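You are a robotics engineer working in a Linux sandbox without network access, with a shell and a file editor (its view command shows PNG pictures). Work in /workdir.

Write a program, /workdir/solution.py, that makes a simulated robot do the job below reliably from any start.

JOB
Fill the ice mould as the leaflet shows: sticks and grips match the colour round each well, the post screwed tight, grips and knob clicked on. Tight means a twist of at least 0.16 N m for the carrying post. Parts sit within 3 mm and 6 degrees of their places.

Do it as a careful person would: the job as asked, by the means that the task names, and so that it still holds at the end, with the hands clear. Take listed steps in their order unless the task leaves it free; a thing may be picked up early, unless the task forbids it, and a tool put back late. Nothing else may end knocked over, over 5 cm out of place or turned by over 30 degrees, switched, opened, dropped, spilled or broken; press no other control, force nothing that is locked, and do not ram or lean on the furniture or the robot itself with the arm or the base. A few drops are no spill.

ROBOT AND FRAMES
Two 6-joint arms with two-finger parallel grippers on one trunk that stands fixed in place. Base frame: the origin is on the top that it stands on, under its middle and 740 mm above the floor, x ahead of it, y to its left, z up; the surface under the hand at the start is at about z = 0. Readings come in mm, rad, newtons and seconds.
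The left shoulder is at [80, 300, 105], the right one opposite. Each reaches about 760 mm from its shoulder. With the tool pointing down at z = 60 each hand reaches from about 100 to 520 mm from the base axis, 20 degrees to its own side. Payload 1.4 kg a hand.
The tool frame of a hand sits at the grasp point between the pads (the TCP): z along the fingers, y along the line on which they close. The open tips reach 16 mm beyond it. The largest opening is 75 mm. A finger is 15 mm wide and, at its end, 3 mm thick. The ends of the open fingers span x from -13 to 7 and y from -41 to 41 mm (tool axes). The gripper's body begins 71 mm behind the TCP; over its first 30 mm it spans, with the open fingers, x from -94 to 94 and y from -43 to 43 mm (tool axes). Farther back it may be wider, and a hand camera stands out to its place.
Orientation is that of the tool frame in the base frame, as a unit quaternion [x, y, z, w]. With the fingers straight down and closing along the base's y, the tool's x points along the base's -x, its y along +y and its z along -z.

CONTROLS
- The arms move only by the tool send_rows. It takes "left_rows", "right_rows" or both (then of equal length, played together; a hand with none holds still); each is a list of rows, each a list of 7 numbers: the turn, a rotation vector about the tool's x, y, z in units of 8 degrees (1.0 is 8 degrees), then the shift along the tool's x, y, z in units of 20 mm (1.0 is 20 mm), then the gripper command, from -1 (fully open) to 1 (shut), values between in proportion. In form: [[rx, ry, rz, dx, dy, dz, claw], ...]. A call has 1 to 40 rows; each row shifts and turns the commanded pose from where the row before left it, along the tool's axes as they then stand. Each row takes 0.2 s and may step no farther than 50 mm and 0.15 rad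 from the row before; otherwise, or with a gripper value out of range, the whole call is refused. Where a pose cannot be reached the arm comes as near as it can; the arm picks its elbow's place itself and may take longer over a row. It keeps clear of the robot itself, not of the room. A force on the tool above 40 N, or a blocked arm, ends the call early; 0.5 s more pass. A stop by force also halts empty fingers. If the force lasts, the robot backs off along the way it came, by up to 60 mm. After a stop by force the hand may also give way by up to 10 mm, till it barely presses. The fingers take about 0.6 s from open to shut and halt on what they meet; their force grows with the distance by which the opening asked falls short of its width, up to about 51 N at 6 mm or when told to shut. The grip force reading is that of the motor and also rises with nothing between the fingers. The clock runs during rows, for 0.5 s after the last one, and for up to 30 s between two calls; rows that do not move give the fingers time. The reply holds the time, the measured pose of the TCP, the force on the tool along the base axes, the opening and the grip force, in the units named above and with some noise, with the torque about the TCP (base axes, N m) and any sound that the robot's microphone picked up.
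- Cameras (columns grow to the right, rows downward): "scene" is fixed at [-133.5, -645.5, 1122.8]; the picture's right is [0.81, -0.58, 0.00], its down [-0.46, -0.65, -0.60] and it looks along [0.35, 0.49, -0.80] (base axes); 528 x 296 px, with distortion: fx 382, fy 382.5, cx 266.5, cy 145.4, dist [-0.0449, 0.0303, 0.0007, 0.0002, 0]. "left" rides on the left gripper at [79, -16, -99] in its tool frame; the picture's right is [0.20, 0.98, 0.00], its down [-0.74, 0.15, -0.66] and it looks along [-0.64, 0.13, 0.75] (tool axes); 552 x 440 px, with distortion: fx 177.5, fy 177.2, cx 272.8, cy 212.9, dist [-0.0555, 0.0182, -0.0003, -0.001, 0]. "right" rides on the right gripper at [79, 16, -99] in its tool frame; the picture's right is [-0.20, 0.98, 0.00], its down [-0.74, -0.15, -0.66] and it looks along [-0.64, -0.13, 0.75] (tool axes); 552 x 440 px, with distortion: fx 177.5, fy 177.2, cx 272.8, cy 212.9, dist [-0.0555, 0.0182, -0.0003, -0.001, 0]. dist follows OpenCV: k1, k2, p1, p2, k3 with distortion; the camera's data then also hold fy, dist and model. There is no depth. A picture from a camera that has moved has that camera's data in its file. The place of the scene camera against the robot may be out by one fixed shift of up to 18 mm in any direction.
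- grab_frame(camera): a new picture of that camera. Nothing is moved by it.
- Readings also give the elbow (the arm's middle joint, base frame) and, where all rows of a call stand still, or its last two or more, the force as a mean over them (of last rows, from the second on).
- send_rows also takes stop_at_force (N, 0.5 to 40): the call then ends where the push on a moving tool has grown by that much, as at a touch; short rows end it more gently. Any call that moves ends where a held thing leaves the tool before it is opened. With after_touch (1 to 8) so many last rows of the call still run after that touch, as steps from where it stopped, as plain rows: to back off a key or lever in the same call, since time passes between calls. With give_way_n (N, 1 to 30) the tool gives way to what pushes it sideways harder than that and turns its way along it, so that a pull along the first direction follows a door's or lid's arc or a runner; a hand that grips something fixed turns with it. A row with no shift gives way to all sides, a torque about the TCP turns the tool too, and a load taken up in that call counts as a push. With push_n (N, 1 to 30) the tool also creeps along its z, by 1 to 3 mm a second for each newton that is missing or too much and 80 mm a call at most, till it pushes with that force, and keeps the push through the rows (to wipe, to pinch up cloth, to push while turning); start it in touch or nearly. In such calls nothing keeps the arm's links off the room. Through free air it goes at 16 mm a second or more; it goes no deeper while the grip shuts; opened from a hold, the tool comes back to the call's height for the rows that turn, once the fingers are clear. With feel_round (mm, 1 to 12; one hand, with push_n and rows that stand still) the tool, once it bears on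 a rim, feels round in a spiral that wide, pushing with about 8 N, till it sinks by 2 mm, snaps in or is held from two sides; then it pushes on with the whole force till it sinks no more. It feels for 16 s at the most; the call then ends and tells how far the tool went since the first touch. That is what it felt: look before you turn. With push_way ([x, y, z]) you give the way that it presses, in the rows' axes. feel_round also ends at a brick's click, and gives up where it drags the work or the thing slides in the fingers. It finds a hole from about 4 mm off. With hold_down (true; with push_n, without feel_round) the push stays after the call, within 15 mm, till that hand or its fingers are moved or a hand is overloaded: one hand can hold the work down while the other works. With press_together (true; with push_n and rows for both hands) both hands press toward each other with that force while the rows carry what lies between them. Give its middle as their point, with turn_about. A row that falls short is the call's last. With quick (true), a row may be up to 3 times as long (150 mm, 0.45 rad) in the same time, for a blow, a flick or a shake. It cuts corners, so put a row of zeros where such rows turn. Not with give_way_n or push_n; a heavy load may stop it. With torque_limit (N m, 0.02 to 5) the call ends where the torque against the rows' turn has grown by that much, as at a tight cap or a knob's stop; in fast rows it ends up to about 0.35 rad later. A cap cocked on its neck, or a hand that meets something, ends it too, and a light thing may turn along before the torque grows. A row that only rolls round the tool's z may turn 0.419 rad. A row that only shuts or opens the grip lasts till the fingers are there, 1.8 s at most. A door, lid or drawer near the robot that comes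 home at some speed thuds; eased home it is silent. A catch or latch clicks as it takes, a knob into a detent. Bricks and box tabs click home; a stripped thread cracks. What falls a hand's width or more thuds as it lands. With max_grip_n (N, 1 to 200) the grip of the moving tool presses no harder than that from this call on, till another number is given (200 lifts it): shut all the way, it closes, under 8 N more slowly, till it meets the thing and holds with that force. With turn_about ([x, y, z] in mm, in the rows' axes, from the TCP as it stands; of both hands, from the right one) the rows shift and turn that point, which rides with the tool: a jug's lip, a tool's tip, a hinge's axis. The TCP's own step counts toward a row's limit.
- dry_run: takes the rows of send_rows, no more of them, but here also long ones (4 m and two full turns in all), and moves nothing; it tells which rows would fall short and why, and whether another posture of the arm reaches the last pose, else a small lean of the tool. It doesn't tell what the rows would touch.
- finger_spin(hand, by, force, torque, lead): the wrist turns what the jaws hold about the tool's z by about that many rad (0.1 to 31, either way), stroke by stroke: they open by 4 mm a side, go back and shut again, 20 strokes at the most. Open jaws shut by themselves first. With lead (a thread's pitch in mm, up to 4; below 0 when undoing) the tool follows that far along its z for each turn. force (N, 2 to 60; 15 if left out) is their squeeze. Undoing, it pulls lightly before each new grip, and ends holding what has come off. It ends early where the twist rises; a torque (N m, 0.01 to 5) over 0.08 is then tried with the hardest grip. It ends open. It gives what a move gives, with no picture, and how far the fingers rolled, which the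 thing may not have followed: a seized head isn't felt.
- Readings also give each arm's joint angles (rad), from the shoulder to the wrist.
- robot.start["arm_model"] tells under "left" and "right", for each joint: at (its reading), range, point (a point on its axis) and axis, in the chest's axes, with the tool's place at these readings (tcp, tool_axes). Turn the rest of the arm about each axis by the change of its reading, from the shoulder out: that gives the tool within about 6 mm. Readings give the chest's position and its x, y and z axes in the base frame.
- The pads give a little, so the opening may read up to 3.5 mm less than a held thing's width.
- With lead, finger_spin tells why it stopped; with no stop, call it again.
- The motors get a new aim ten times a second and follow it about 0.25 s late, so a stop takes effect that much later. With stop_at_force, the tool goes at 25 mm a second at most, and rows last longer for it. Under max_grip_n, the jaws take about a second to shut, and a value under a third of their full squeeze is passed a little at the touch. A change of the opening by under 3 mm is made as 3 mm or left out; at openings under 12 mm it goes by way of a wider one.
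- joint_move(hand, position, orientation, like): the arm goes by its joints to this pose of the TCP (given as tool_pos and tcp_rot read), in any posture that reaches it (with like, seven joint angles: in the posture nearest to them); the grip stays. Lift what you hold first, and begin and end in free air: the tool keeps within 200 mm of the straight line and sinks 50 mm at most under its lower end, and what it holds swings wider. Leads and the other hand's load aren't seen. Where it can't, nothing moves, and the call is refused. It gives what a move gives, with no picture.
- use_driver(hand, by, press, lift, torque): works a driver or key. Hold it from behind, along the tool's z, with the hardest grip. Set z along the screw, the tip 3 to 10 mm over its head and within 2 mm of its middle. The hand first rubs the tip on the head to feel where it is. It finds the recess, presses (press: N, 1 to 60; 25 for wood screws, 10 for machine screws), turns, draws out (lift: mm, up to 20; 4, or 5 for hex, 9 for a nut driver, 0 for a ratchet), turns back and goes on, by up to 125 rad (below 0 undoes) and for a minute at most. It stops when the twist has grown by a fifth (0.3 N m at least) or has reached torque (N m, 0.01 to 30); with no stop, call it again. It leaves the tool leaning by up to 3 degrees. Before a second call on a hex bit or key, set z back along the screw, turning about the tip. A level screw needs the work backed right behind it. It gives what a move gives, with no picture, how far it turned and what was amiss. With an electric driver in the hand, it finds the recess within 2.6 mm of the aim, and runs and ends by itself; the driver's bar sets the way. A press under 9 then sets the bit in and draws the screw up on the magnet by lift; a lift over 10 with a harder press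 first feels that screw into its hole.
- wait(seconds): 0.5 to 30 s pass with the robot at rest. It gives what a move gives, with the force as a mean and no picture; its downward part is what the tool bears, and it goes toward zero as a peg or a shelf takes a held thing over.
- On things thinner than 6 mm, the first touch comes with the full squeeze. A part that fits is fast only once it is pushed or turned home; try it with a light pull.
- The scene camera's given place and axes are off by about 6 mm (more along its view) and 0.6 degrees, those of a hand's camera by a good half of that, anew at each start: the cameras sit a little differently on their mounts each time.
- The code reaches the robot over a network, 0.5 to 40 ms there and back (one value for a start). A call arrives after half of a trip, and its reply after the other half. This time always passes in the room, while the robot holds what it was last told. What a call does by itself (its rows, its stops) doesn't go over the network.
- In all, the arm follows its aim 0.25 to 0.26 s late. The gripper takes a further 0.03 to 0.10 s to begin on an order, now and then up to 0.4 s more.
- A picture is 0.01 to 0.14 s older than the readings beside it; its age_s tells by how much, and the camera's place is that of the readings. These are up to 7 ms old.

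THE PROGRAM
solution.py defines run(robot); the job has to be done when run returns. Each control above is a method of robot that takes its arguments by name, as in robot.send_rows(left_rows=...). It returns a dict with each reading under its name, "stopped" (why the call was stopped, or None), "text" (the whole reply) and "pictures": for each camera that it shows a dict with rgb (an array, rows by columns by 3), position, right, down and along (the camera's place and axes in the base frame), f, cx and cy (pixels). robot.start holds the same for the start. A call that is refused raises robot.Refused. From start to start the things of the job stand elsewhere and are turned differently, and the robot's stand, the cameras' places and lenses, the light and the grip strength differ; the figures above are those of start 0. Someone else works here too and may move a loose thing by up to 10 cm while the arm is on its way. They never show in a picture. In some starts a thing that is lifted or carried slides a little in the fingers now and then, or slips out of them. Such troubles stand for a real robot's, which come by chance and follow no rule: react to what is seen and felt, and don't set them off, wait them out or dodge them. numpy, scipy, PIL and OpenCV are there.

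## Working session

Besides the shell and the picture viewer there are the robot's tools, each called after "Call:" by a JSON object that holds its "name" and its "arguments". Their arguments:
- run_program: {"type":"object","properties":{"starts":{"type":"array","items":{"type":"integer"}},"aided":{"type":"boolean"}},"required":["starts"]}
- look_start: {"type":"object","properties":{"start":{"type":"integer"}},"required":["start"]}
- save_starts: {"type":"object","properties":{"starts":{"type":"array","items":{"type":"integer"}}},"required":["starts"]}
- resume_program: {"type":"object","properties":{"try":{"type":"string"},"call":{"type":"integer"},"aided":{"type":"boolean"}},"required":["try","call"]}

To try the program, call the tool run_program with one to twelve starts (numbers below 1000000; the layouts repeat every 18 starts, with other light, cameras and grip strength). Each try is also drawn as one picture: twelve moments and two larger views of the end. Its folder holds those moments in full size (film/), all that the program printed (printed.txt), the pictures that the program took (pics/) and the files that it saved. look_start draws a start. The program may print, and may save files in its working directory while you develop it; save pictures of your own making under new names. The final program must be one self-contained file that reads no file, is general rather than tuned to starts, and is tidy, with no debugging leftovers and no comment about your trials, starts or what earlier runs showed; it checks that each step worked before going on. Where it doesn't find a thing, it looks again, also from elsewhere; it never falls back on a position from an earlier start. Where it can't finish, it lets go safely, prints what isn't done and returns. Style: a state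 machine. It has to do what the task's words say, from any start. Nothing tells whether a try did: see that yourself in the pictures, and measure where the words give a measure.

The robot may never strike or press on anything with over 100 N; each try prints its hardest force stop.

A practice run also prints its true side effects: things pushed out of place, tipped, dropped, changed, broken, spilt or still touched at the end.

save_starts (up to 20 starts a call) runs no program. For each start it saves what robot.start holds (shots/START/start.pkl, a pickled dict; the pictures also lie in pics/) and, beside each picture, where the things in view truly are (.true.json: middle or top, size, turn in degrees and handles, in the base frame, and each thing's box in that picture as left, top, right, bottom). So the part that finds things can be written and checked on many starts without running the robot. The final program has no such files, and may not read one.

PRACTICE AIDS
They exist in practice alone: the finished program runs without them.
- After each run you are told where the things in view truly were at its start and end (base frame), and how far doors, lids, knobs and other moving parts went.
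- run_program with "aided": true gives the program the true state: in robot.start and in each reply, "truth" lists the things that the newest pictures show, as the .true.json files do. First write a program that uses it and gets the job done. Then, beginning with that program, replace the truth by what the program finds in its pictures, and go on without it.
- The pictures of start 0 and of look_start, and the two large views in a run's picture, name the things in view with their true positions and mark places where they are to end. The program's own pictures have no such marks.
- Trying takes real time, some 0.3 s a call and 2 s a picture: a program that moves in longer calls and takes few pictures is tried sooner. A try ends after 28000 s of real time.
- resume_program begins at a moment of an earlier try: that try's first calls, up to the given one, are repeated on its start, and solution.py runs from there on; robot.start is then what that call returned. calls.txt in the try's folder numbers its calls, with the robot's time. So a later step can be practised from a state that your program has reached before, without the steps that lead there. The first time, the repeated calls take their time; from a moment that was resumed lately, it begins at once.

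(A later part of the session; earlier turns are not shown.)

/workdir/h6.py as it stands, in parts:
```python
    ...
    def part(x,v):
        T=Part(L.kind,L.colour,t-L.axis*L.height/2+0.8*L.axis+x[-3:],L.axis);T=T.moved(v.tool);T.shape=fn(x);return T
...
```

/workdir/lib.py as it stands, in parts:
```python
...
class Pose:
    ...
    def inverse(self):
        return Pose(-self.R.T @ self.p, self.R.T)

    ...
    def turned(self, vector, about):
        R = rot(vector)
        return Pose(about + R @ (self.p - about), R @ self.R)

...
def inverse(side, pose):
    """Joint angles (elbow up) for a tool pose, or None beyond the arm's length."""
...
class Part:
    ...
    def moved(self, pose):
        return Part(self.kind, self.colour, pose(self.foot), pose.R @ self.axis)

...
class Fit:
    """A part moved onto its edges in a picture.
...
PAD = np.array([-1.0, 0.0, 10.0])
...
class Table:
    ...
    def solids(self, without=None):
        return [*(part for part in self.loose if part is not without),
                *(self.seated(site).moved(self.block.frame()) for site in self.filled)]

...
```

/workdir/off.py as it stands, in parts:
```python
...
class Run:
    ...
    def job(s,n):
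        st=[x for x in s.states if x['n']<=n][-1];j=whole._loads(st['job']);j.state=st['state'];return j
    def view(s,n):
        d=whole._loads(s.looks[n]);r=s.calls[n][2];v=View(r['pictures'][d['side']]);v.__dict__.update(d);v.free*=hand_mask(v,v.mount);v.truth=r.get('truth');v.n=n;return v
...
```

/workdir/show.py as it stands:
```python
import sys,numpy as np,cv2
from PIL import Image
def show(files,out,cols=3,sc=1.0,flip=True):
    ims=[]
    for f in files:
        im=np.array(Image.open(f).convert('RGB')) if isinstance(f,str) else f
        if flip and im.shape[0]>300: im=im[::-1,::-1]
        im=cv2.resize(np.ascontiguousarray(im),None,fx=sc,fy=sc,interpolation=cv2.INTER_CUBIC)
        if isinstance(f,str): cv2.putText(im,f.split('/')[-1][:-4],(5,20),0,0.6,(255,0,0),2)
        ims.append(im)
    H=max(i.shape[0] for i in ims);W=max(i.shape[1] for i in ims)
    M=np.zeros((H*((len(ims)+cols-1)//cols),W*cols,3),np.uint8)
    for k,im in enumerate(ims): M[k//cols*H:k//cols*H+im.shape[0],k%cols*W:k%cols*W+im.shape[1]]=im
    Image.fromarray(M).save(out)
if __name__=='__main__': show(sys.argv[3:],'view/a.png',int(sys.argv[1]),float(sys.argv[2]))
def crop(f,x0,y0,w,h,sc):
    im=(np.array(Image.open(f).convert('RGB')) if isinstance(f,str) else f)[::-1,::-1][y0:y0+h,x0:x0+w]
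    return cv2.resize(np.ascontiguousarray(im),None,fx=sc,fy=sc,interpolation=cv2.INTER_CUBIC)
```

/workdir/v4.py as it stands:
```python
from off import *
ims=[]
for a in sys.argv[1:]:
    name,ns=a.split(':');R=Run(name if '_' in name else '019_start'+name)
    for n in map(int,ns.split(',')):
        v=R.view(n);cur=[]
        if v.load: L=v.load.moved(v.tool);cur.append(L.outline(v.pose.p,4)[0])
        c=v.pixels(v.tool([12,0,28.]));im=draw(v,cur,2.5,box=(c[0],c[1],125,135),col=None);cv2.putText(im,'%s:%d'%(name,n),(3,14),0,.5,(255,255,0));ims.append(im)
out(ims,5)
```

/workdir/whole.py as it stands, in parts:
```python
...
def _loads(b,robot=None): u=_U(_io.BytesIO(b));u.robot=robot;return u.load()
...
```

```bash
cd /workdir; sed -n '/^#500 t=614/,/^#564 t=678/p' runs/020_start27/log.txt | cut -c1-190 | head -70; python3 - <<'E'
from off import *
R=Run('020_start27')
for n in (515,517):
    T=R.calls[n][2].get('truth')
    for t in T: print(n,{k:v for k,v in t.items() if k not in('box','handles')})
E
```

```text
#500 t=614 PICK right green grip at [ 226.04 -324.67    4.17] -> Site(kind='grip', well=1) merit 18 lean 22
      fit[pick] green grip shown 1.00 agreed 0.83 moved [ 1.33 -0.97  0.42]
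      fit[pick] green grip shown 0.81 agreed 0.83 moved [ 0.53 -0.94 -0.58]
      #506 jaws (0,) gap 16.2 moved [1.08 0.24 1.01] F [-1.5  3.   5.6] T [-0.15  0.12 -0.14]
      #507 follow* err [ 0.13 -0.05  1.76] rot 11 F [ 0.5  1.7 -4.8] T [-0.06 -0.17 -0.1 ] gap 16.2
      load moved along 1.1 across 0.5 y -0.0
      load [13.3  -0.1  51.92] [-0.37  0.   -0.93]
#508 t=624 CARRY 
#510 t=631 ALIGN 
      #511 sight dblock [-1.09  1.    0.89] tilt [-2. -0.] offset [-1.45 -1.02 60.02] true-seen [ -22.87 -327.95  -86.92] tilt 0
      #513 sight dblock [-0.21  0.35  0.64] tilt [-1. -5.] offset [-3.47 -1.46 47.33] true-seen [ -21.39 -326.35  -74.28] tilt 0
      #515 sight dblock [0.44 0.17 0.56] tilt [-2. -4.] offset [-1.06  0.42 51.76] true-seen [ -22.96 -329.19  -78.57] tilt 0
#515 t=634 LOWER 
      #516 follow* err [ 3.66  3.48 10.71] rot 34 F [ 0.4  1.5 18.9] T [-0.2   0.07  0.02] gap 16.2
      #517 sight dblock [ 0.42 -1.38 -0.15] tilt [0. 5.] offset [ 6.83  2.79 29.26] true-seen [ -28.86 -335.48  -54.76] tilt 0
      #518 follow* err [-0.68 -0.31 -1.02] rot 1 F [-5.8 -6.4 -4. ] T [ 0.14 -0.07  0.  ] gap 16.2
#518 t=638 ALIGN 
      #519 sight dblock [-0.08  0.23 -0.08] tilt [-2.  2.] offset [ 6.08  2.64 55.69] true-seen [ -28.39 -334.94  -81.48] tilt 0
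      #521 sight dblock [-0.55  0.92  0.42] tilt [ 0. -2.] offset [ 1.19 -0.28 50.14] true-seen [ -24.89 -329.83  -76.68] tilt 0
#521 t=640 LOWER 
      #522 follow* err [ 4.52  4.23 12.61] rot 47 F [ 1.   0.2 14.3] T [ 0.07 -0.18  0.08] gap 16.2
      #523 sight dblock [ 0.14 -1.06 -0.27] tilt [3. 5.] offset [ 8.66  3.01 31.14] true-seen [ -29.66 -336.65  -56.51] tilt 0
      #524 follow* err [ 0.75  1.1  -2.53] rot 3 F [-6.4 -5.6 -4.1] T [ 0.16 -0.09 -0.04] gap 16.2
#524 t=644 ALIGN 
      #525 sight dblock [0.41 0.21 0.31] tilt [-1.  3.] offset [ 9.34  3.51 53.73] true-seen [ -30.13 -337.42  -79.83] tilt 0
      #527 sight dblock [-0.38  1.24  0.47] tilt [-1. -6.] offset [ 1.01 -0.17 46.66] true-seen [ -24.7  -329.66  -73.5 ] tilt 0
#527 t=645 LOWER 
      #528 follow* err [-0.7  -1.6  11.38] rot 22 F [ 2.5  1.6 12.3] T [ 0.09 -0.01  0.07] gap 16.2
      #529 sight dblock [-0.03 -0.96  0.13] tilt [-2.  3.] offset [ 1.72 -0.33 29.45] true-seen [ -25.23 -330.25  -55.37] tilt 0
      #530 follow* err [-0.89 -0.48 -0.81] rot 1 F [-5.8 -5.8 -4.6] T [ 0.16 -0.09 -0.03] gap 16.2
#530 t=649 ALIGN 
      #531 sight dblock [-0.46  0.05  0.24] tilt [0. 2.] offset [ 0.95 -0.51 55.99] true-seen [ -24.74 -329.71  -82.11] tilt 0
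      #533 sight dblock [0.31 0.77 0.48] tilt [-2. -3.] offset [-2.44  0.42 47.03] true-seen [ -21.24 -328.58  -73.71] tilt 0
      #535 sight dblock [-0.12 -0.04  0.26] tilt [ 0. -4.] offset [ 0.87  1.29 51.37] true-seen [ -24.12 -330.92  -77.87] tilt 0
#535 t=652 LOWER 
      #536 follow* err [-0.84 -1.14 11.38] rot 6 F [ 0.3 -0.8 20. ] T [ 0.1  -0.09 -0.02] gap 16.2
      #537 sight dblock [-0.38 -0.44 -0.34] tilt [0. 1.] offset [-0.44  0.98 29.32] true-seen [ -22.87 -330.24  -54.91] tilt 0
      #538 follow* err [0.77 1.19 0.2 ] rot 5 F [-6.  -6.7 -5.4] T [ 0.11 -0.09  0.  ] gap 16.2
#538 t=656 ALIGN 
      #539 sight dblock [-0.01  0.07  0.32] tilt [1. 0.] offset [ 1.02  1.68 56.53] true-seen [ -23.84 -331.56  -82.83] tilt 0
      #541 sight dblock [0.66 0.38 0.46] tilt [-3. -4.] offset [-2.24  0.34 47.52] true-seen [ -21.47 -328.56  -74.24] tilt 0
#541 t=658 LOWER 
      #542 follow* err [ 5.55  3.9  12.81] rot 58 F [ 2.   3.2 13.1] T [ 0.14  0.04 -0.03] gap 16.2
      #543 sight dblock [ 1.03 -1.52 -0.18] tilt [-2.  4.] offset [ 7.94  2.89 31.48] true-seen [ -29.72 -336.11  -56.99] tilt 0
      #544 follow* err [ 0.43  1.24 -0.62] rot 2 F [-6.  -5.7 -4.6] T [ 0.13 -0.01 -0.02] gap 16.2
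#544 t=661 ALIGN 
      #545 sight dblock [-0.32  0.44  0.17] tilt [-3.  3.] offset [ 9.05  3.3  55.91] true-seen [ -30.67 -337.    -81.9 ] tilt 0
      #547 sight dblock [-0.81  1.11  0.42] tilt [ 1. -3.] offset [ 1.53 -2.56 49.27] true-seen [ -25.9  -328.01  -75.87] tilt 0
      #549 sight dblock [-0.27 -0.11  0.35] tilt [-1. -4.] offset [ 0.32 -1.58 49.94] true-seen [ -24.77 -328.19  -76.51] tilt 0
#549 t=665 LOWER 
      #550 follow* err [ 2.95  2.43 10.86] rot 36 F [ 2.7  3.1 16.6] T [-0.16  0.13  0.  ] gap 16.2
      #551 sight dblock [ 1.02 -1.43 -0.23] tilt [0. 4.] offset [ 5.2   1.32 29.16] true-seen [ -28.26 -333.35  -54.69] tilt 0
      #552 follow* err [0.42 1.26 0.44] rot 4 F [-6.3 -5.8 -4.8] T [ 0.07 -0.09  0.01] gap 16.2
LOWER: the green grip doesn't go on
#552 t=668 RECOVER 
      #553 follow* err [1.25 1.9  1.19] rot 6 F [-4.1 -4.9 -3.8] T [ 0.1  -0.07  0.01] gap 16.2
#553 t=670 SET_DOWN 
      #559 follow err [-2.3  -1.36 -3.25] rot 11 F [ 0.1 -3.   3.6] T [-0.12  0.1   0.11] gap 16.2
      #561 follow* err [-2.61 -3.6   4.16] rot 16 F [1.9 4.4 9.5] T [-0.04 -0.09 -0.1 ] gap 16.2
      #562 jaws (32,) gap 32.1 moved [ 2.25  3.31 -2.5 ] F [-0.9  1.4  4.2] T [-0.19  0.   -0.11]
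      #563 follow* err [0.29 1.75 1.4 ] rot 9 F [-0.7  0.6 -4.4] T [ 0.14 -0.01  0.03] gap 32.1
#564 t=678 PICK right green grip at [ 286.44 -323.28    3.82] -> Site(kind='grip', well=1) merit 17 lean 14
515 {'name': 'freezer block', 'centre': [305.0, -55.0, 22.0], 'size': [200.0, 200.0, 44.0], 'yaw': -90.0, 'tilt': 0, 'foot_top_z': [0.0, 44.0]}
515 {'name': 'mould tube', 'centre': [360.0, -87.0, 35.0], 'size': [34.0, 34.0, 50.0], 'yaw': -168.0, 'tilt': 0, 'foot_top_z': [10.0, 60.0]}
515 {'name': 'cucumber stick', 'centre': [303.0, -120.0, 44.0], 'size': [23.0, 23.0, 60.0], 'yaw': -128.0, 'tilt': 0, 'foot_top_z': [14.0, 74.0]}
515 {'name': 'mould tube', 'centre': [304.0, -119.0, 35.0], 'size': [34.0, 34.0, 50.0], 'yaw': -147.0, 'tilt': 0, 'foot_top_z': [10.0, 60.0]}
515 {'name': 'carrot stick', 'centre': [360.0, -88.0, 44.0], 'size': [23.0, 23.0, 60.0], 'yaw': -141.0, 'tilt': 0, 'foot_top_z': [14.0, 74.0]}
515 {'name': 'mould tube', 'centre': [249.0, -86.0, 35.0], 'size': [34.0, 34.0, 50.0], 'yaw': -49.0, 'tilt': 0, 'foot_top_z': [10.0, 60.0]}
515 {'name': 'beetroot stick', 'centre': [248.0, -85.0, 44.0], 'size': [23.0, 23.0, 60.0], 'yaw': -141.0, 'tilt': 0, 'foot_top_z': [14.0, 74.0]}
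515 {'name': 'mould tube', 'centre': [360.0, -23.0, 35.0], 'size': [34.0, 34.0, 50.0], 'yaw': -82.0, 'tilt': 0, 'foot_top_z': [10.0, 60.0]}
515 {'name': 'cucumber stick', 'centre': [305.0, 9.0, 44.0], 'size': [23.0, 23.0, 60.0], 'yaw': -139.0, 'tilt': 0, 'foot_top_z': [14.0, 74.0]}
515 {'name': 'mould tube', 'centre': [305.0, 9.0, 35.0], 'size': [34.0, 34.0, 50.0], 'yaw': -159.0, 'tilt': 0, 'foot_top_z': [10.0, 60.0]}
515 {'name': 'carrot stick', 'centre': [249.0, -22.0, 44.0], 'size': [23.0, 23.0, 60.0], 'yaw': -125.0, 'tilt': 0, 'foot_top_z': [14.0, 74.0]}
515 {'name': 'mould tube', 'centre': [249.0, -22.0, 35.0], 'size': [34.0, 34.0, 50.0], 'yaw': -87.0, 'tilt': 0, 'foot_top_z': [10.0, 60.0]}
515 {'name': 'beetroot stick', 'centre': [361.0, -23.0, 44.0], 'size': [23.0, 23.0, 60.0], 'yaw': -126.0, 'tilt': 0, 'foot_top_z': [14.0, 74.0]}
515 {'name': 'carrying post', 'centre': [305.0, -55.0, 85.0], 'size': [28.0, 28.0, 114.0], 'yaw': -39.0, 'tilt': 0, 'foot_top_z': [28.0, 142.0]}
515 {'name': 'carrying knob', 'centre': [404.0, -363.0, 20.0], 'size': [42.0, 42.0, 31.0], 'yaw': -88.0, 'tilt': 0, 'foot_top_z': [4.0, 35.0]}
515 {'name': 'green grip', 'centre': [283.0, -321.0, 29.0], 'size': [42.0, 42.0, 49.0], 'yaw': -88.0, 'tilt': 0, 'foot_top_z': [4.0, 53.0]}
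517 {'name': 'freezer block', 'centre': [305.0, -55.0, 22.0], 'size': [200.0, 200.0, 44.0], 'yaw': -90.0, 'tilt': 0, 'foot_top_z': [0.0, 44.0]}
517 {'name': 'mould tube', 'centre': [360.0, -87.0, 35.0], 'size': [34.0, 34.0, 50.0], 'yaw': -168.0, 'tilt': 0, 'foot_top_z': [10.0, 60.0]}
517 {'name': 'cucumber stick', 'centre': [303.0, -120.0, 44.0], 'size': [23.0, 23.0, 60.0], 'yaw': -128.0, 'tilt': 0, 'foot_top_z': [14.0, 74.0]}
517 {'name': 'mould tube', 'centre': [304.0, -119.0, 35.0], 'size': [34.0, 34.0, 50.0], 'yaw': -147.0, 'tilt': 0, 'foot_top_z': [10.0, 60.0]}
517 {'name': 'carrot stick', 'centre': [360.0, -88.0, 44.0], 'size': [23.0, 23.0, 60.0], 'yaw': -141.0, 'tilt': 0, 'foot_top_z': [14.0, 74.0]}
517 {'name': 'mould tube', 'centre': [249.0, -86.0, 35.0], 'size': [34.0, 34.0, 50.0], 'yaw': -49.0, 'tilt': 0, 'foot_top_z': [10.0, 60.0]}
517 {'name': 'beetroot stick', 'centre': [248.0, -85.0, 44.0], 'size': [23.0, 23.0, 60.0], 'yaw': -141.0, 'tilt': 0, 'foot_top_z': [14.0, 74.0]}
517 {'name': 'mould tube', 'centre': [360.0, -23.0, 35.0], 'size': [34.0, 34.0, 50.0], 'yaw': -82.0, 'tilt': 0, 'foot_top_z': [10.0, 60.0]}
517 {'name': 'cucumber stick', 'centre': [306.0, 10.0, 44.0], 'size': [23.0, 23.0, 60.0], 'yaw': -137.0, 'tilt': 1, 'foot_top_z': [14.0, 74.0]}
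517 {'name': 'mould tube', 'centre': [305.0, 9.0, 35.0], 'size': [34.0, 34.0, 50.0], 'yaw': -157.0, 'tilt': 1, 'foot_top_z': [9.0, 60.0]}
517 {'name': 'carrot stick', 'centre': [249.0, -22.0, 44.0], 'size': [23.0, 23.0, 60.0], 'yaw': -125.0, 'tilt': 0, 'foot_top_z': [14.0, 74.0]}
517 {'name': 'mould tube', 'centre': [249.0, -22.0, 35.0], 'size': [34.0, 34.0, 50.0], 'yaw': -87.0, 'tilt': 0, 'foot_top_z': [10.0, 60.0]}
517 {'name': 'beetroot stick', 'centre': [361.0, -23.0, 44.0], 'size': [23.0, 23.0, 60.0], 'yaw': -126.0, 'tilt': 0, 'foot_top_z': [14.0, 74.0]}
517 {'name': 'carrying post', 'centre': [305.0, -55.0, 85.0], 'size': [28.0, 28.0, 114.0], 'yaw': -39.0, 'tilt': 0, 'foot_top_z': [28.0, 142.0]}
517 {'name': 'carrying knob', 'centre': [404.0, -363.0, 20.0], 'size': [42.0, 42.0, 31.0], 'yaw': -88.0, 'tilt': 0, 'foot_top_z': [4.0, 35.0]}
517 {'name': 'green grip', 'centre': [283.0, -321.0, 29.0], 'size': [42.0, 42.0, 49.0], 'yaw': -88.0, 'tilt': 0, 'foot_top_z': [4.0, 53.0]}
```

```bash
cd /workdir; python3 v4.py 020_start27:515,517,535,537,581,583,651,653 020_start35:694,696,726,728,758,760
```

```text
(no output)
```

View /workdir/view/a.png

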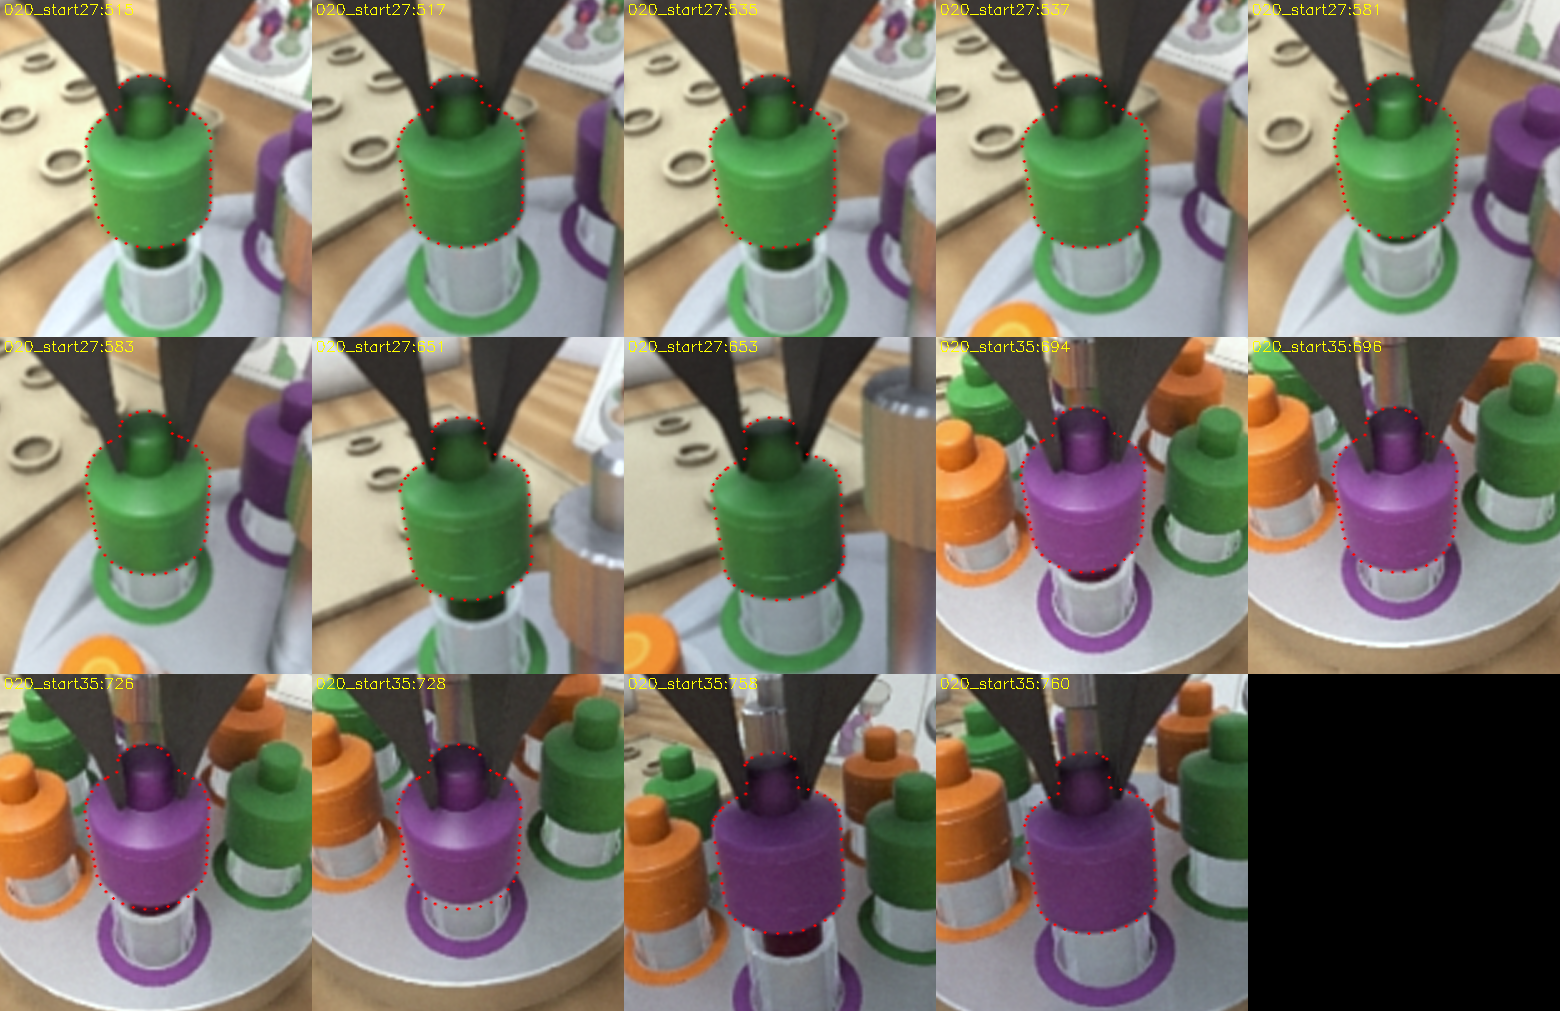

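```bash
cd /workdir; sed -n '/^#631 t=/,/^#676 t=818/p' runs/020_start25/log.txt | cut -c1-170 | head -30; python3 v4.py 020_start25:631,633,635,637,639,641,643,645,663,665; python3 - <<'E'
from off import *
R=Run('020_start25')
for n in (631,633,635,637,639,641,665):
    T=R.calls[n][2].get('truth')
    print(n,[(t['name'][:8],t['centre'],t['tilt']) for t in T if t['tilt'] or t['foot_top_z'][0] not in (0,4,10,14,50,51,28)])
E
```

```text
#631 t=776 LOWER 
      #632 follow* err [-2.   -1.39 10.37] rot 7 F [-1.  -2.  22.2] T [ 0.09 -0.19 -0.03] gap 16.1
      #633 sight dblock [-0.92 -1.18 -3.81] tilt [5. 5.] offset [-0.71 -0.56 29.39] true-seen [ 57.67 -27.04  -5.04] tilt 0
   #634 send_rows: None ['heard: snap']
      #634 follow* err [-0.74 -0.14 -0.65] rot 4 F [ 0.5 -0.5 -4.3] T [ 0.08 -0.12  0.01] gap 16.1
#634 t=780 ALIGN 
      #635 sight dblock [ 1.31  1.42 -0.7 ] tilt [0. 3.] offset [-1.92 -2.88 53.58] true-seen [ 59.96 -25.38 -31.99] tilt 0
      #637 sight dblock [-0.01 -0.15 -0.53] tilt [-2.  1.] offset [-0.95  0.15 47.4 ] true-seen [ 57.9  -27.59 -25.8 ] tilt 0
#637 t=782 LOWER 
      #638 follow* err [-3.94 -2.82 16.7 ] rot 9 F [-2.6 -1.8 25.3] T [-0.06 -0.14  0.01] gap 16.3
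      #639 sight dblock [-1.34 -1.16 -4.52] tilt [4. 6.] offset [-1.26 -2.67 37.17] true-seen [ 59.08 -25.46 -12.12] tilt 0
      #640 follow* err [0.07 0.29 0.83] rot 6 F [-3.6 -1.8 -3.5] T [ 0.09 -0.07  0.03] gap 16.3
#640 t=785 ALIGN 
      #641 sight dblock [ 0.72  0.88 -1.27] tilt [4. 7.] offset [-1.45 -3.34 54.61] true-seen [ 59.53 -25.02 -32.79] tilt 0
      #643 sight dblock [ 0.35  0.15 -0.78] tilt [-0. -0.] offset [ 1.56 -0.07 49.21] true-seen [ 55.63 -26.24 -27.4 ] tilt 0
#643 t=787 LOWER 
      #644 follow* err [-4.86 -1.89 16.68] rot 8 F [-0.6 -1.9 25.6] T [-0.16 -0.09  0.03] gap 16.3
      #645 sight dblock [-1.84 -0.42 -5.23] tilt [6. 5.] offset [-0.9  -2.42 37.58] true-seen [ 58.74 -25.15 -11.89] tilt 0
      #646 follow* err [-0.37  0.08  1.93] rot 2 F [-3.6 -1.9 -3.6] T [ 0.06 -0.12 -0.01] gap 16.3
#646 t=790 ALIGN 
      #647 sight dblock [ 1.42  1.26 -1.2 ] tilt [-1.  5.] offset [-1.61 -4.16 55.28] true-seen [ 60.35 -24.04 -33.24] tilt 0
      #649 sight dblock [ 0.29 -1.02 -0.75] tilt [-2.  4.] offset [-0.34  2.45 47.91] true-seen [ 56.36 -29.51 -26.2 ] tilt 0
#649 t=792 LOWER 
      #650 follow* err [-4.21 -2.98 16.62] rot 7 F [-1.8 -1.1 24.8] T [-0.05 -0.02 -0.01] gap 16.3
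      #651 sight dblock [-1.84 -0.16 -5.23] tilt [8. 7.] offset [-1.04 -2.09 37.45] true-seen [ 58.62 -25.61 -11.94] tilt 0
      #652 follow* err [0.13 0.01 3.04] rot 7 F [-4.5 -1.9 -5.1] T [ 0.09 -0.09  0.  ] gap 16.3
#652 t=796 ALIGN 
      #653 sight dblock [ 1.46  0.92 -0.96] tilt [-1.  6.] offset [-1.22 -3.15 56.33] true-seen [ 59.55 -24.9  -34.55] tilt 0
      #655 sight dblock [ 0.26 -0.57 -0.42] tilt [-1.  1.] offset [-2.4   0.47 48.44] true-seen [ 59.   -28.49 -27.01] tilt 0
#655 t=797 LOWER 
631 []
633 [('mould tu', [304.0, -119.0, 36.0], 4), ('beetroot', [303.0, -119.0, 45.0], 2)]
635 [('mould tu', [303.0, -119.0, 68.0], 6), ('beetroot', [300.0, -122.0, 76.0], 6)]
637 [('mould tu', [306.0, -117.0, 62.0], 6), ('beetroot', [303.0, -119.0, 70.0], 6)]
639 [('mould tu', [304.0, -119.0, 51.0], 7), ('beetroot', [301.0, -122.0, 60.0], 7)]
641 [('mould tu', [303.0, -120.0, 69.0], 7), ('beetroot', [300.0, -122.0, 78.0], 7)]
665 [('mould tu', [304.0, -119.0, 51.0], 9), ('beetroot', [300.0, -122.0, 59.0], 9)]
```

View /workdir/view/a.png

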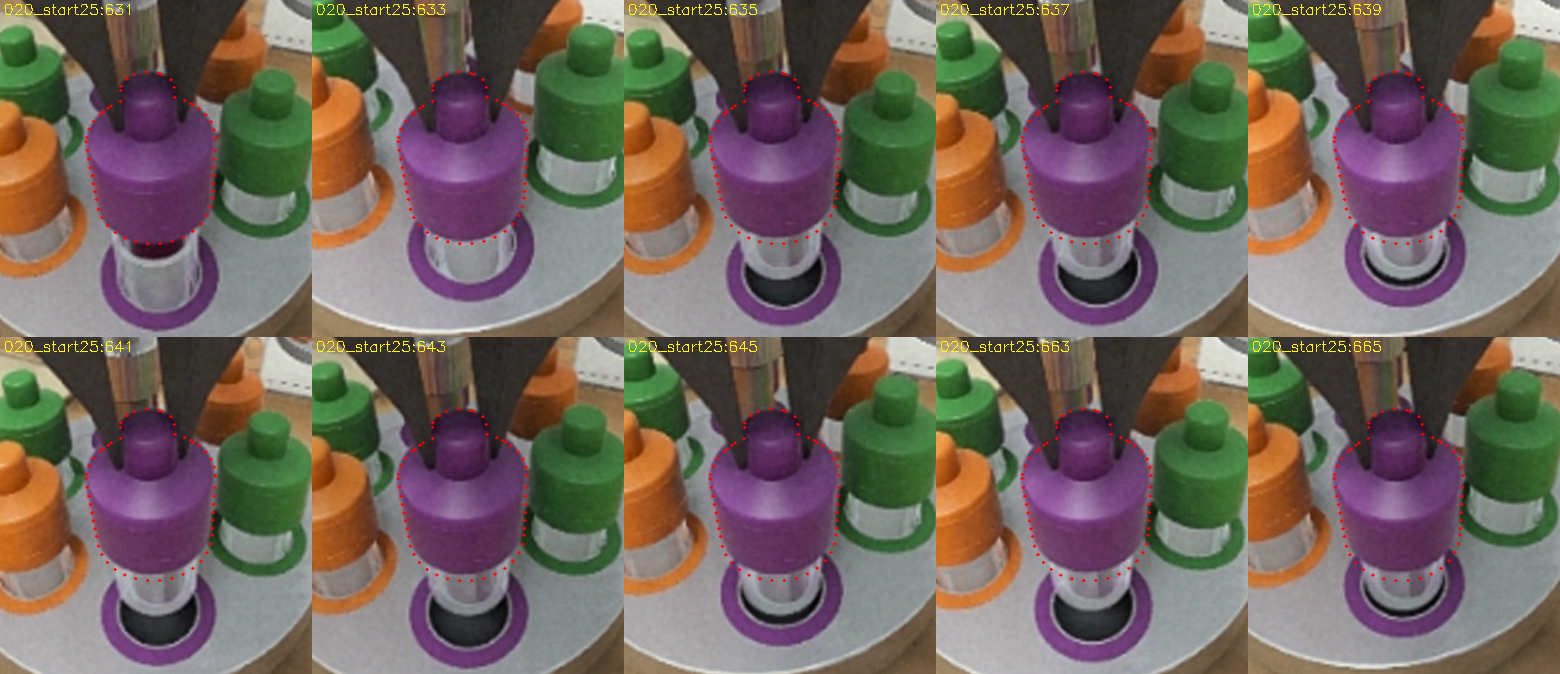

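```bash
cd /workdir; cat > p1.py <<'E'
from off import *
import re
def pivot_fit(v,solids,sp=0.06,ss=1.0,sa=0.3,start=0.0):
    tool=v.tool;part=v.load.moved(tool);y=tool.R[:,1];pad=tool(PAD)
    if start: part=part.moved(Pose(np.zeros(3),np.eye(3)).turned(start*y,pad))
    mid=part.foot+part.axis*part.height/2
    cols=[np.r_[np.cross(y,mid-pad),y]*sp,np.r_[part.axis*ss,0,0,0],np.r_[np.cross(y,part.axis)*sa,0,0,0],np.r_[y*0.4,0,0,0]]
    f=Fit(v,part,np.array(cols).T,solids);L=f.part.moved(tool.inverse());l=v.load
    d=L.foot-l.foot
    return f,np.degrees(np.cross(l.axis,L.axis)[1]),d@l.axis,d@np.cross([0,1,0],l.axis),d[1]
if __name__=='__main__':
  for name in sys.argv[2:]:
    R=Run(name)
    for n in R.looks:
        d=whole._loads(R.looks[n])
        if not d['load'] or d['load'].kind!=sys.argv[1]: continue
        v=R.view(n);j=R.job(n-1);f,a,al,ac,y=pivot_fit(v,j.table.solids())
        print(name[-2:],n,j.state,d['load'],'agreed %.2f shown %.2f pivot %.1f along %.1f across %.1f y %.1f'%(f.agreed,f.shown,a,al,ac,y))
E
OMP_NUM_THREADS=1 python3 p1.py grip 020_start27 020_start35 | awk '{printf "%s %s %s %s ag %s piv %s al %s ac %s y %s\n",$1,$2,$3,$4,$7,$11,$13,$15,$17}' | pr -2 -t -w 150
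```

```text
27 476 PICK purple ag 1.00 piv -1.1 al 0.1 ac 0.8 y 0.1			   27 675 ALIGN orange ag 0.89 piv -0.1 al -0.1 ac 0.0 y -0.1
27 479 ALIGN purple ag 0.98 piv 0.2 al -0.1 ac -0.2 y -0.0		   27 677 LOWER orange ag 0.93 piv 0.3 al -0.1 ac -0.2 y 0.1
27 481 ALIGN purple ag 0.97 piv -0.7 al -0.0 ac 0.5 y -0.1		   27 691 PICK orange ag 0.94 piv -0.8 al 0.8 ac 0.8 y -0.1
27 483 ALIGN purple ag 0.98 piv -0.1 al -0.2 ac 0.1 y -0.1		   27 694 ALIGN orange ag 0.91 piv -0.8 al -0.1 ac 0.5 y -0.2
27 485 LOWER purple ag 0.00 piv 0.0 al 0.0 ac 0.0 y 0.0			   27 696 ALIGN orange ag 0.83 piv -0.4 al -0.0 ac 0.2 y -0.3
27 487 ALIGN purple ag 0.98 piv 0.1 al -0.1 ac -0.0 y -0.0		   27 698 ALIGN orange ag 0.95 piv -0.8 al -0.1 ac 0.5 y -0.4
27 489 ALIGN purple ag 1.00 piv -0.4 al -0.2 ac 0.3 y -0.1		   27 700 LOWER orange ag 0.93 piv -0.7 al 0.3 ac 0.4 y -0.4
27 491 ALIGN purple ag 0.98 piv -0.2 al -0.2 ac 0.1 y -0.1		   27 702 ALIGN orange ag 0.90 piv 0.3 al 0.2 ac -0.3 y -0.3
27 493 LOWER purple ag 0.00 piv 0.0 al -0.0 ac 0.0 y 0.0		   27 704 ALIGN orange ag 0.93 piv -0.5 al -0.0 ac 0.3 y -0.3
27 508 PICK green ag 0.64 piv -0.8 al 1.1 ac 0.7 y -0.0			   27 706 ALIGN orange ag 0.93 piv -0.8 al -0.0 ac 0.5 y -0.4
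27 511 ALIGN green ag 0.97 piv 0.7 al 0.2 ac -0.5 y 0.1			   27 708 LOWER orange ag 0.91 piv -0.4 al 0.4 ac 0.3 y -0.4
27 513 ALIGN green ag 0.91 piv 0.4 al 0.3 ac -0.3 y -0.1		   27 721 PICK green ag 1.00 piv 0.1 al 0.5 ac -0.0 y -0.6
27 515 ALIGN green ag 0.96 piv 0.6 al 0.2 ac -0.5 y 0.0			   27 724 ALIGN green ag 0.92 piv -0.2 al -0.2 ac 0.2 y -0.1
27 517 LOWER green ag 0.94 piv 1.1 al 0.5 ac -0.9 y -0.2		   27 726 ALIGN green ag 0.96 piv 0.3 al 0.1 ac -0.3 y -0.1
27 519 ALIGN green ag 0.93 piv 2.2 al 0.4 ac -1.7 y 0.0			   27 728 ALIGN green ag 0.96 piv 0.1 al -0.2 ac -0.1 y -0.1
27 521 ALIGN green ag 0.97 piv 1.7 al 0.3 ac -1.4 y -0.1		   27 730 LOWER green ag 1.00 piv 1.4 al 0.3 ac -1.0 y 0.0
27 523 LOWER green ag 0.92 piv 1.6 al 0.4 ac -1.3 y -0.2		   27 744 PICK purple ag 1.00 piv -0.5 al 0.9 ac 0.4 y -0.2
27 525 ALIGN green ag 0.95 piv 2.2 al 0.5 ac -1.7 y -0.0		   27 747 ALIGN purple ag 0.86 piv -0.0 al 0.1 ac -0.0 y 0.4
27 527 ALIGN green ag 0.96 piv 1.8 al 0.3 ac -1.4 y -0.2		   27 749 ALIGN purple ag 0.86 piv -0.6 al -0.2 ac 0.4 y 0.3
27 529 LOWER green ag 0.94 piv 1.5 al 0.5 ac -1.1 y -0.3		   27 751 ALIGN purple ag 0.89 piv -0.3 al -0.0 ac 0.2 y 0.3
27 531 ALIGN green ag 0.95 piv 1.9 al 0.4 ac -1.5 y -0.0		   27 753 LOWER purple ag 0.93 piv 0.2 al -0.1 ac -0.2 y 0.2
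27 533 ALIGN green ag 0.91 piv 1.7 al 0.4 ac -1.3 y -0.2		   35 444 PICK purple ag 1.00 piv 0.6 al 0.0 ac -0.5 y -0.3
27 535 ALIGN green ag 0.96 piv 1.7 al 0.3 ac -1.3 y -0.1		   35 447 ALIGN purple ag 1.00 piv -0.0 al 0.1 ac 0.0 y -0.0
27 537 LOWER green ag 0.92 piv 1.5 al 0.6 ac -1.2 y -0.2		   35 449 ALIGN purple ag 0.98 piv -0.7 al 0.1 ac 0.6 y -0.1
27 539 ALIGN green ag 0.96 piv 2.1 al 0.4 ac -1.6 y -0.1		   35 451 ALIGN purple ag 0.98 piv -0.5 al 0.1 ac 0.4 y -0.1
27 541 ALIGN green ag 0.93 piv 1.7 al 0.4 ac -1.3 y -0.2		   35 453 ALIGN purple ag 0.95 piv -0.6 al 0.1 ac 0.4 y -0.1
27 543 LOWER green ag 0.98 piv 1.7 al 0.4 ac -1.3 y -0.3		   35 455 LOWER purple ag 0.00 piv -0.0 al -0.0 ac -0.0 y -0.0
27 545 ALIGN green ag 0.95 piv 2.2 al 0.5 ac -1.7 y -0.1		   35 457 ALIGN purple ag 1.00 piv -0.4 al -0.0 ac 0.3 y -0.1
27 547 ALIGN green ag 0.99 piv 1.7 al 0.3 ac -1.3 y -0.2		   35 459 ALIGN purple ag 0.95 piv -0.6 al 0.1 ac 0.4 y -0.1
27 549 ALIGN green ag 0.97 piv 1.7 al 0.3 ac -1.4 y -0.2		   35 461 ALIGN purple ag 0.98 piv -0.8 al 0.1 ac 0.6 y -0.1
27 551 LOWER green ag 0.91 piv 1.5 al 0.5 ac -1.2 y -0.3		   35 463 LOWER purple ag 0.00 piv 0.0 al 0.0 ac 0.0 y 0.0
27 560 SET_DOWN green ag 1.00 piv 2.0 al 0.5 ac -1.5 y -0.1		   35 465 ALIGN purple ag 0.92 piv -0.2 al 0.0 ac 0.2 y -0.1
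27 572 PICK green ag 1.00 piv 0.5 al 0.4 ac -0.4 y -0.3			   35 467 ALIGN purple ag 0.96 piv -0.4 al 0.1 ac 0.4 y -0.1
27 575 ALIGN green ag 0.96 piv 0.6 al 0.0 ac -0.4 y 0.1			   35 469 ALIGN purple ag 0.95 piv -0.6 al 0.1 ac 0.5 y -0.1
27 577 ALIGN green ag 1.00 piv 0.0 al 0.1 ac 0.0 y 0.0			   35 471 ALIGN purple ag 0.96 piv -0.9 al 0.1 ac 0.7 y -0.2
27 579 ALIGN green ag 0.95 piv 0.4 al 0.1 ac -0.3 y 0.1			   35 473 ALIGN purple ag 0.98 piv -0.7 al -0.1 ac 0.5 y -0.1
27 581 ALIGN green ag 0.89 piv 0.4 al 0.1 ac -0.2 y 0.1			   35 475 LOWER purple ag 0.00 piv -0.0 al 0.0 ac 0.0 y 0.0
27 583 LOWER green ag 0.90 piv 0.0 al 0.1 ac 0.0 y 0.0			   35 477 ALIGN purple ag 0.98 piv 0.1 al 0.1 ac -0.1 y 0.0
27 585 ALIGN green ag 0.95 piv 0.7 al 0.1 ac -0.5 y 0.1			   35 479 ALIGN purple ag 0.96 piv -0.5 al 0.1 ac 0.4 y -0.0
27 587 ALIGN green ag 0.95 piv 0.4 al 0.1 ac -0.2 y 0.1			   35 481 LOWER purple ag 0.00 piv 0.0 al -0.0 ac 0.0 y 0.0
27 589 ALIGN green ag 0.96 piv 0.7 al 0.1 ac -0.5 y 0.2			   35 496 PICK green ag 0.67 piv -1.0 al 0.8 ac 0.8 y -0.4
27 591 LOWER green ag 0.91 piv -0.1 al 0.1 ac 0.2 y 0.1			   35 499 ALIGN green ag 0.95 piv -0.2 al -0.1 ac 0.1 y 0.1
27 593 ALIGN green ag 0.97 piv 0.6 al 0.1 ac -0.4 y 0.2			   35 501 ALIGN green ag 0.94 piv 0.7 al 0.3 ac -0.5 y 0.2
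27 595 ALIGN green ag 0.88 piv 0.2 al 0.1 ac -0.1 y 0.1			   35 503 ALIGN green ag 0.97 piv 0.0 al -0.0 ac -0.0 y 0.1
27 597 ALIGN green ag 0.97 piv 0.6 al 0.1 ac -0.4 y 0.2			   35 505 LOWER green ag 0.94 piv 0.0 al 0.1 ac -0.0 y -0.1
27 599 LOWER green ag 0.95 piv -0.2 al 0.1 ac 0.2 y 0.1			   35 520 PICK orange ag 0.87 piv -0.1 al 0.3 ac 0.1 y -0.2
27 601 ALIGN green ag 0.97 piv 0.3 al 0.0 ac -0.1 y 0.2			   35 523 ALIGN orange ag 0.93 piv 0.8 al 0.3 ac -0.6 y 0.0
27 603 ALIGN green ag 0.88 piv 0.1 al 0.1 ac -0.0 y 0.1			   35 525 ALIGN orange ag 0.95 piv 0.5 al 0.3 ac -0.3 y 0.1
27 605 ALIGN green ag 0.96 piv 0.4 al 0.1 ac -0.3 y 0.2			   35 527 LOWER orange ag 0.95 piv 0.3 al 0.2 ac -0.2 y 0.1
27 607 LOWER green ag 0.91 piv -0.4 al 0.1 ac 0.4 y 0.1			   35 529 ALIGN orange ag 0.99 piv 0.8 al 0.2 ac -0.5 y 0.1
27 609 ALIGN green ag 0.97 piv 0.1 al 0.0 ac 0.0 y 0.2			   35 531 ALIGN orange ag 0.95 piv 0.6 al 0.2 ac -0.4 y 0.1
27 611 ALIGN green ag 0.89 piv -0.1 al 0.1 ac 0.1 y 0.1			   35 533 ALIGN orange ag 0.92 piv 0.7 al 0.3 ac -0.5 y 0.1
27 613 ALIGN green ag 0.95 piv 0.2 al 0.1 ac -0.1 y 0.1			   35 535 ALIGN orange ag 0.99 piv 0.5 al 0.2 ac -0.3 y 0.0
27 615 LOWER green ag 0.91 piv -0.7 al 0.1 ac 0.6 y 0.1			   35 537 LOWER orange ag 0.91 piv 0.6 al 0.4 ac -0.4 y 0.0
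27 617 ALIGN green ag 0.97 piv -0.1 al -0.0 ac 0.1 y 0.2		   35 550 PICK orange ag 0.99 piv 0.7 al 0.6 ac -0.4 y -0.4
27 619 ALIGN green ag 0.95 piv -0.1 al 0.1 ac 0.1 y 0.2			   35 553 ALIGN orange ag 0.92 piv 1.3 al 0.5 ac -0.9 y -0.0
27 621 LOWER green ag 0.91 piv -0.5 al 0.2 ac 0.5 y 0.1			   35 555 ALIGN orange ag 0.87 piv 0.3 al 0.5 ac -0.2 y -0.1
27 631 SET_DOWN green ag 1.00 piv -0.7 al -0.1 ac 0.6 y 0.1		   35 557 ALIGN orange ag 0.90 piv 0.4 al 0.3 ac -0.3 y -0.0
27 644 PICK green ag 1.00 piv -1.1 al 1.0 ac 1.0 y -0.2			   35 559 LOWER orange ag 0.95 piv -0.2 al 0.6 ac 0.1 y -0.0
27 647 ALIGN green ag 0.90 piv -0.5 al -0.2 ac 0.3 y 0.1		   35 561 ALIGN orange ag 0.97 piv 0.4 al 0.4 ac -0.3 y -0.0
27 649 ALIGN green ag 0.95 piv -0.6 al -0.2 ac 0.4 y 0.1		   35 563 ALIGN orange ag 0.97 piv 0.1 al 0.5 ac -0.1 y -0.3
27 651 ALIGN green ag 0.95 piv -0.5 al -0.2 ac 0.4 y 0.1		   35 565 ALIGN orange ag 0.88 piv 0.1 al 0.2 ac -0.1 y 0.0
27 653 LOWER green ag 0.96 piv 0.6 al 0.1 ac -0.4 y 0.0			   35 567 LOWER orange ag 0.94 piv -0.4 al 0.5 ac 0.3 y 0.1
27 668 PICK orange ag 0.93 piv -0.2 al 0.9 ac 0.3 y -0.2		   35 569 ALIGN orange ag 0.95 piv 0.3 al 0.4 ac -0.2 y 0.1
27 671 ALIGN orange ag 0.90 piv 0.4 al -0.0 ac -0.3 y -0.1		   35 571 ALIGN orange ag 0.91 piv 0.3 al 0.4 ac -0.1 y -0.0
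27 673 ALIGN orange ag 0.87 piv 0.6 al 0.2 ac -0.5 y -0.1		   35 573 LOWER orange ag 0.96 piv -0.1 al 0.6 ac 0.1 y 0.0
35 575 ALIGN orange ag 0.96 piv 0.3 al 0.5 ac -0.2 y -0.0		   35 662 ALIGN purple ag 0.80 piv 7.3 al 0.2 ac -5.7 y -0.7
35 577 ALIGN orange ag 0.92 piv -0.0 al 0.4 ac 0.0 y -0.2		   35 664 LOWER purple ag 0.94 piv 8.0 al 0.9 ac -6.2 y -0.7
35 579 LOWER orange ag 0.92 piv -0.1 al 0.4 ac 0.1 y -0.1		   35 676 SET_DOWN purple ag 0.98 piv 8.3 al 0.8 ac -6.3 y -0.6
35 593 PICK green ag 1.00 piv 0.9 al 0.2 ac -0.7 y -0.5			   35 687 PICK purple ag 1.00 piv 0.2 al 0.2 ac -0.1 y 0.3
35 596 ALIGN green ag 0.92 piv 0.5 al 0.1 ac -0.3 y 0.1			   35 690 ALIGN purple ag 0.82 piv 0.6 al 0.0 ac -0.4 y 0.1
35 598 ALIGN green ag 0.96 piv 0.9 al 0.2 ac -0.6 y 0.1			   35 692 ALIGN purple ag 0.85 piv 0.1 al 0.0 ac -0.1 y 0.1
35 600 ALIGN green ag 0.96 piv 0.7 al 0.1 ac -0.4 y 0.1			   35 694 ALIGN purple ag 0.88 piv 0.3 al -0.1 ac -0.3 y 0.1
35 602 LOWER green ag 0.95 piv 0.3 al 0.1 ac -0.2 y -0.1		   35 696 LOWER purple ag 0.88 piv -0.3 al 0.2 ac 0.2 y -0.1
35 615 PICK purple ag 1.00 piv -2.1 al 1.1 ac 1.7 y 0.2			   35 698 ALIGN purple ag 0.89 piv 0.1 al 0.1 ac -0.1 y -0.1
35 618 ALIGN purple ag 0.93 piv -0.2 al 0.1 ac 0.1 y -0.0		   35 700 ALIGN purple ag 0.79 piv -0.2 al 0.1 ac 0.1 y -0.1
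35 620 ALIGN purple ag 0.88 piv -0.1 al -0.0 ac 0.1 y -0.2		   35 702 LOWER purple ag 0.86 piv -0.2 al 0.3 ac 0.2 y -0.3
35 622 ALIGN purple ag 0.89 piv -0.3 al -0.2 ac 0.2 y -0.2		   35 704 ALIGN purple ag 0.82 piv 0.1 al 0.2 ac -0.1 y -0.3
35 624 ALIGN purple ag 0.89 piv -0.4 al -0.2 ac 0.3 y -0.2		   35 706 ALIGN purple ag 0.90 piv 0.1 al 0.3 ac -0.0 y -0.2
35 626 ALIGN purple ag 0.89 piv -0.4 al -0.2 ac 0.3 y -0.3		   35 708 LOWER purple ag 0.85 piv -0.4 al 0.3 ac 0.3 y -0.3
35 628 LOWER purple ag 0.95 piv 9.1 al 0.7 ac -7.1 y -0.7		   35 710 ALIGN purple ag 0.90 piv -0.5 al 0.1 ac 0.3 y -0.3
35 630 ALIGN purple ag 0.95 piv 8.5 al 0.7 ac -6.6 y -0.5		   35 712 ALIGN purple ag 0.95 piv -0.6 al 0.1 ac 0.4 y -0.3
35 632 ALIGN purple ag 0.91 piv 8.2 al 0.4 ac -6.4 y -0.6		   35 714 ALIGN purple ag 0.86 piv -0.4 al 0.1 ac 0.3 y -0.2
35 634 ALIGN purple ag 0.81 piv 8.3 al 0.4 ac -6.5 y -0.7		   35 716 LOWER purple ag 0.88 piv -1.2 al 0.4 ac 0.9 y -0.3
35 636 LOWER purple ag 0.91 piv 8.6 al 0.8 ac -6.6 y -0.6		   35 718 ALIGN purple ag 0.82 piv -0.8 al 0.3 ac 0.6 y -0.4
35 638 ALIGN purple ag 0.93 piv 8.4 al 0.8 ac -6.5 y -0.5		   35 720 ALIGN purple ag 0.93 piv -1.0 al 0.3 ac 0.7 y -0.4
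35 640 ALIGN purple ag 0.84 piv 8.3 al 0.4 ac -6.5 y -0.7		   35 722 LOWER purple ag 0.83 piv -1.1 al 0.6 ac 0.9 y -0.5
35 642 LOWER purple ag 0.95 piv 8.4 al 1.0 ac -6.5 y -0.7		   35 724 ALIGN purple ag 0.84 piv -1.0 al 0.3 ac 0.8 y -0.5
35 644 ALIGN purple ag 0.85 piv 8.0 al 0.6 ac -6.3 y -0.6		   35 726 ALIGN purple ag 0.80 piv -1.3 al 0.4 ac 1.0 y -0.4
35 646 ALIGN purple ag 0.88 piv 8.0 al 0.5 ac -6.2 y -0.6		   35 728 LOWER purple ag 0.82 piv -2.2 al 0.8 ac 1.7 y -0.4
35 648 LOWER purple ag 0.95 piv 8.3 al 0.8 ac -6.4 y -0.7		   35 739 SET_DOWN purple ag 1.00 piv -2.7 al 0.5 ac 2.0 y -0.5
35 650 ALIGN purple ag 0.96 piv 7.6 al 0.5 ac -5.9 y -0.6		   35 751 PICK purple ag 1.00 piv 0.7 al 0.4 ac -0.5 y -0.4
35 652 ALIGN purple ag 0.82 piv 7.9 al 0.4 ac -6.1 y -0.7		   35 754 ALIGN purple ag 0.93 piv -0.6 al -0.2 ac 0.4 y 0.0
35 654 ALIGN purple ag 0.86 piv 7.9 al 0.4 ac -6.1 y -0.7		   35 756 ALIGN purple ag 0.95 piv -0.2 al 0.0 ac 0.1 y -0.0
35 656 LOWER purple ag 0.93 piv 8.3 al 0.9 ac -6.4 y -0.6		   35 758 ALIGN purple ag 0.94 piv -0.2 al 0.0 ac 0.1 y -0.0
35 658 ALIGN purple ag 0.94 piv 7.9 al 0.7 ac -6.1 y -0.5		   35 760 LOWER purple ag 0.89 piv 0.5 al 0.2 ac -0.4 y -0.1
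35 660 ALIGN purple ag 0.88 piv 7.9 al 0.5 ac -6.2 y -0.7
```

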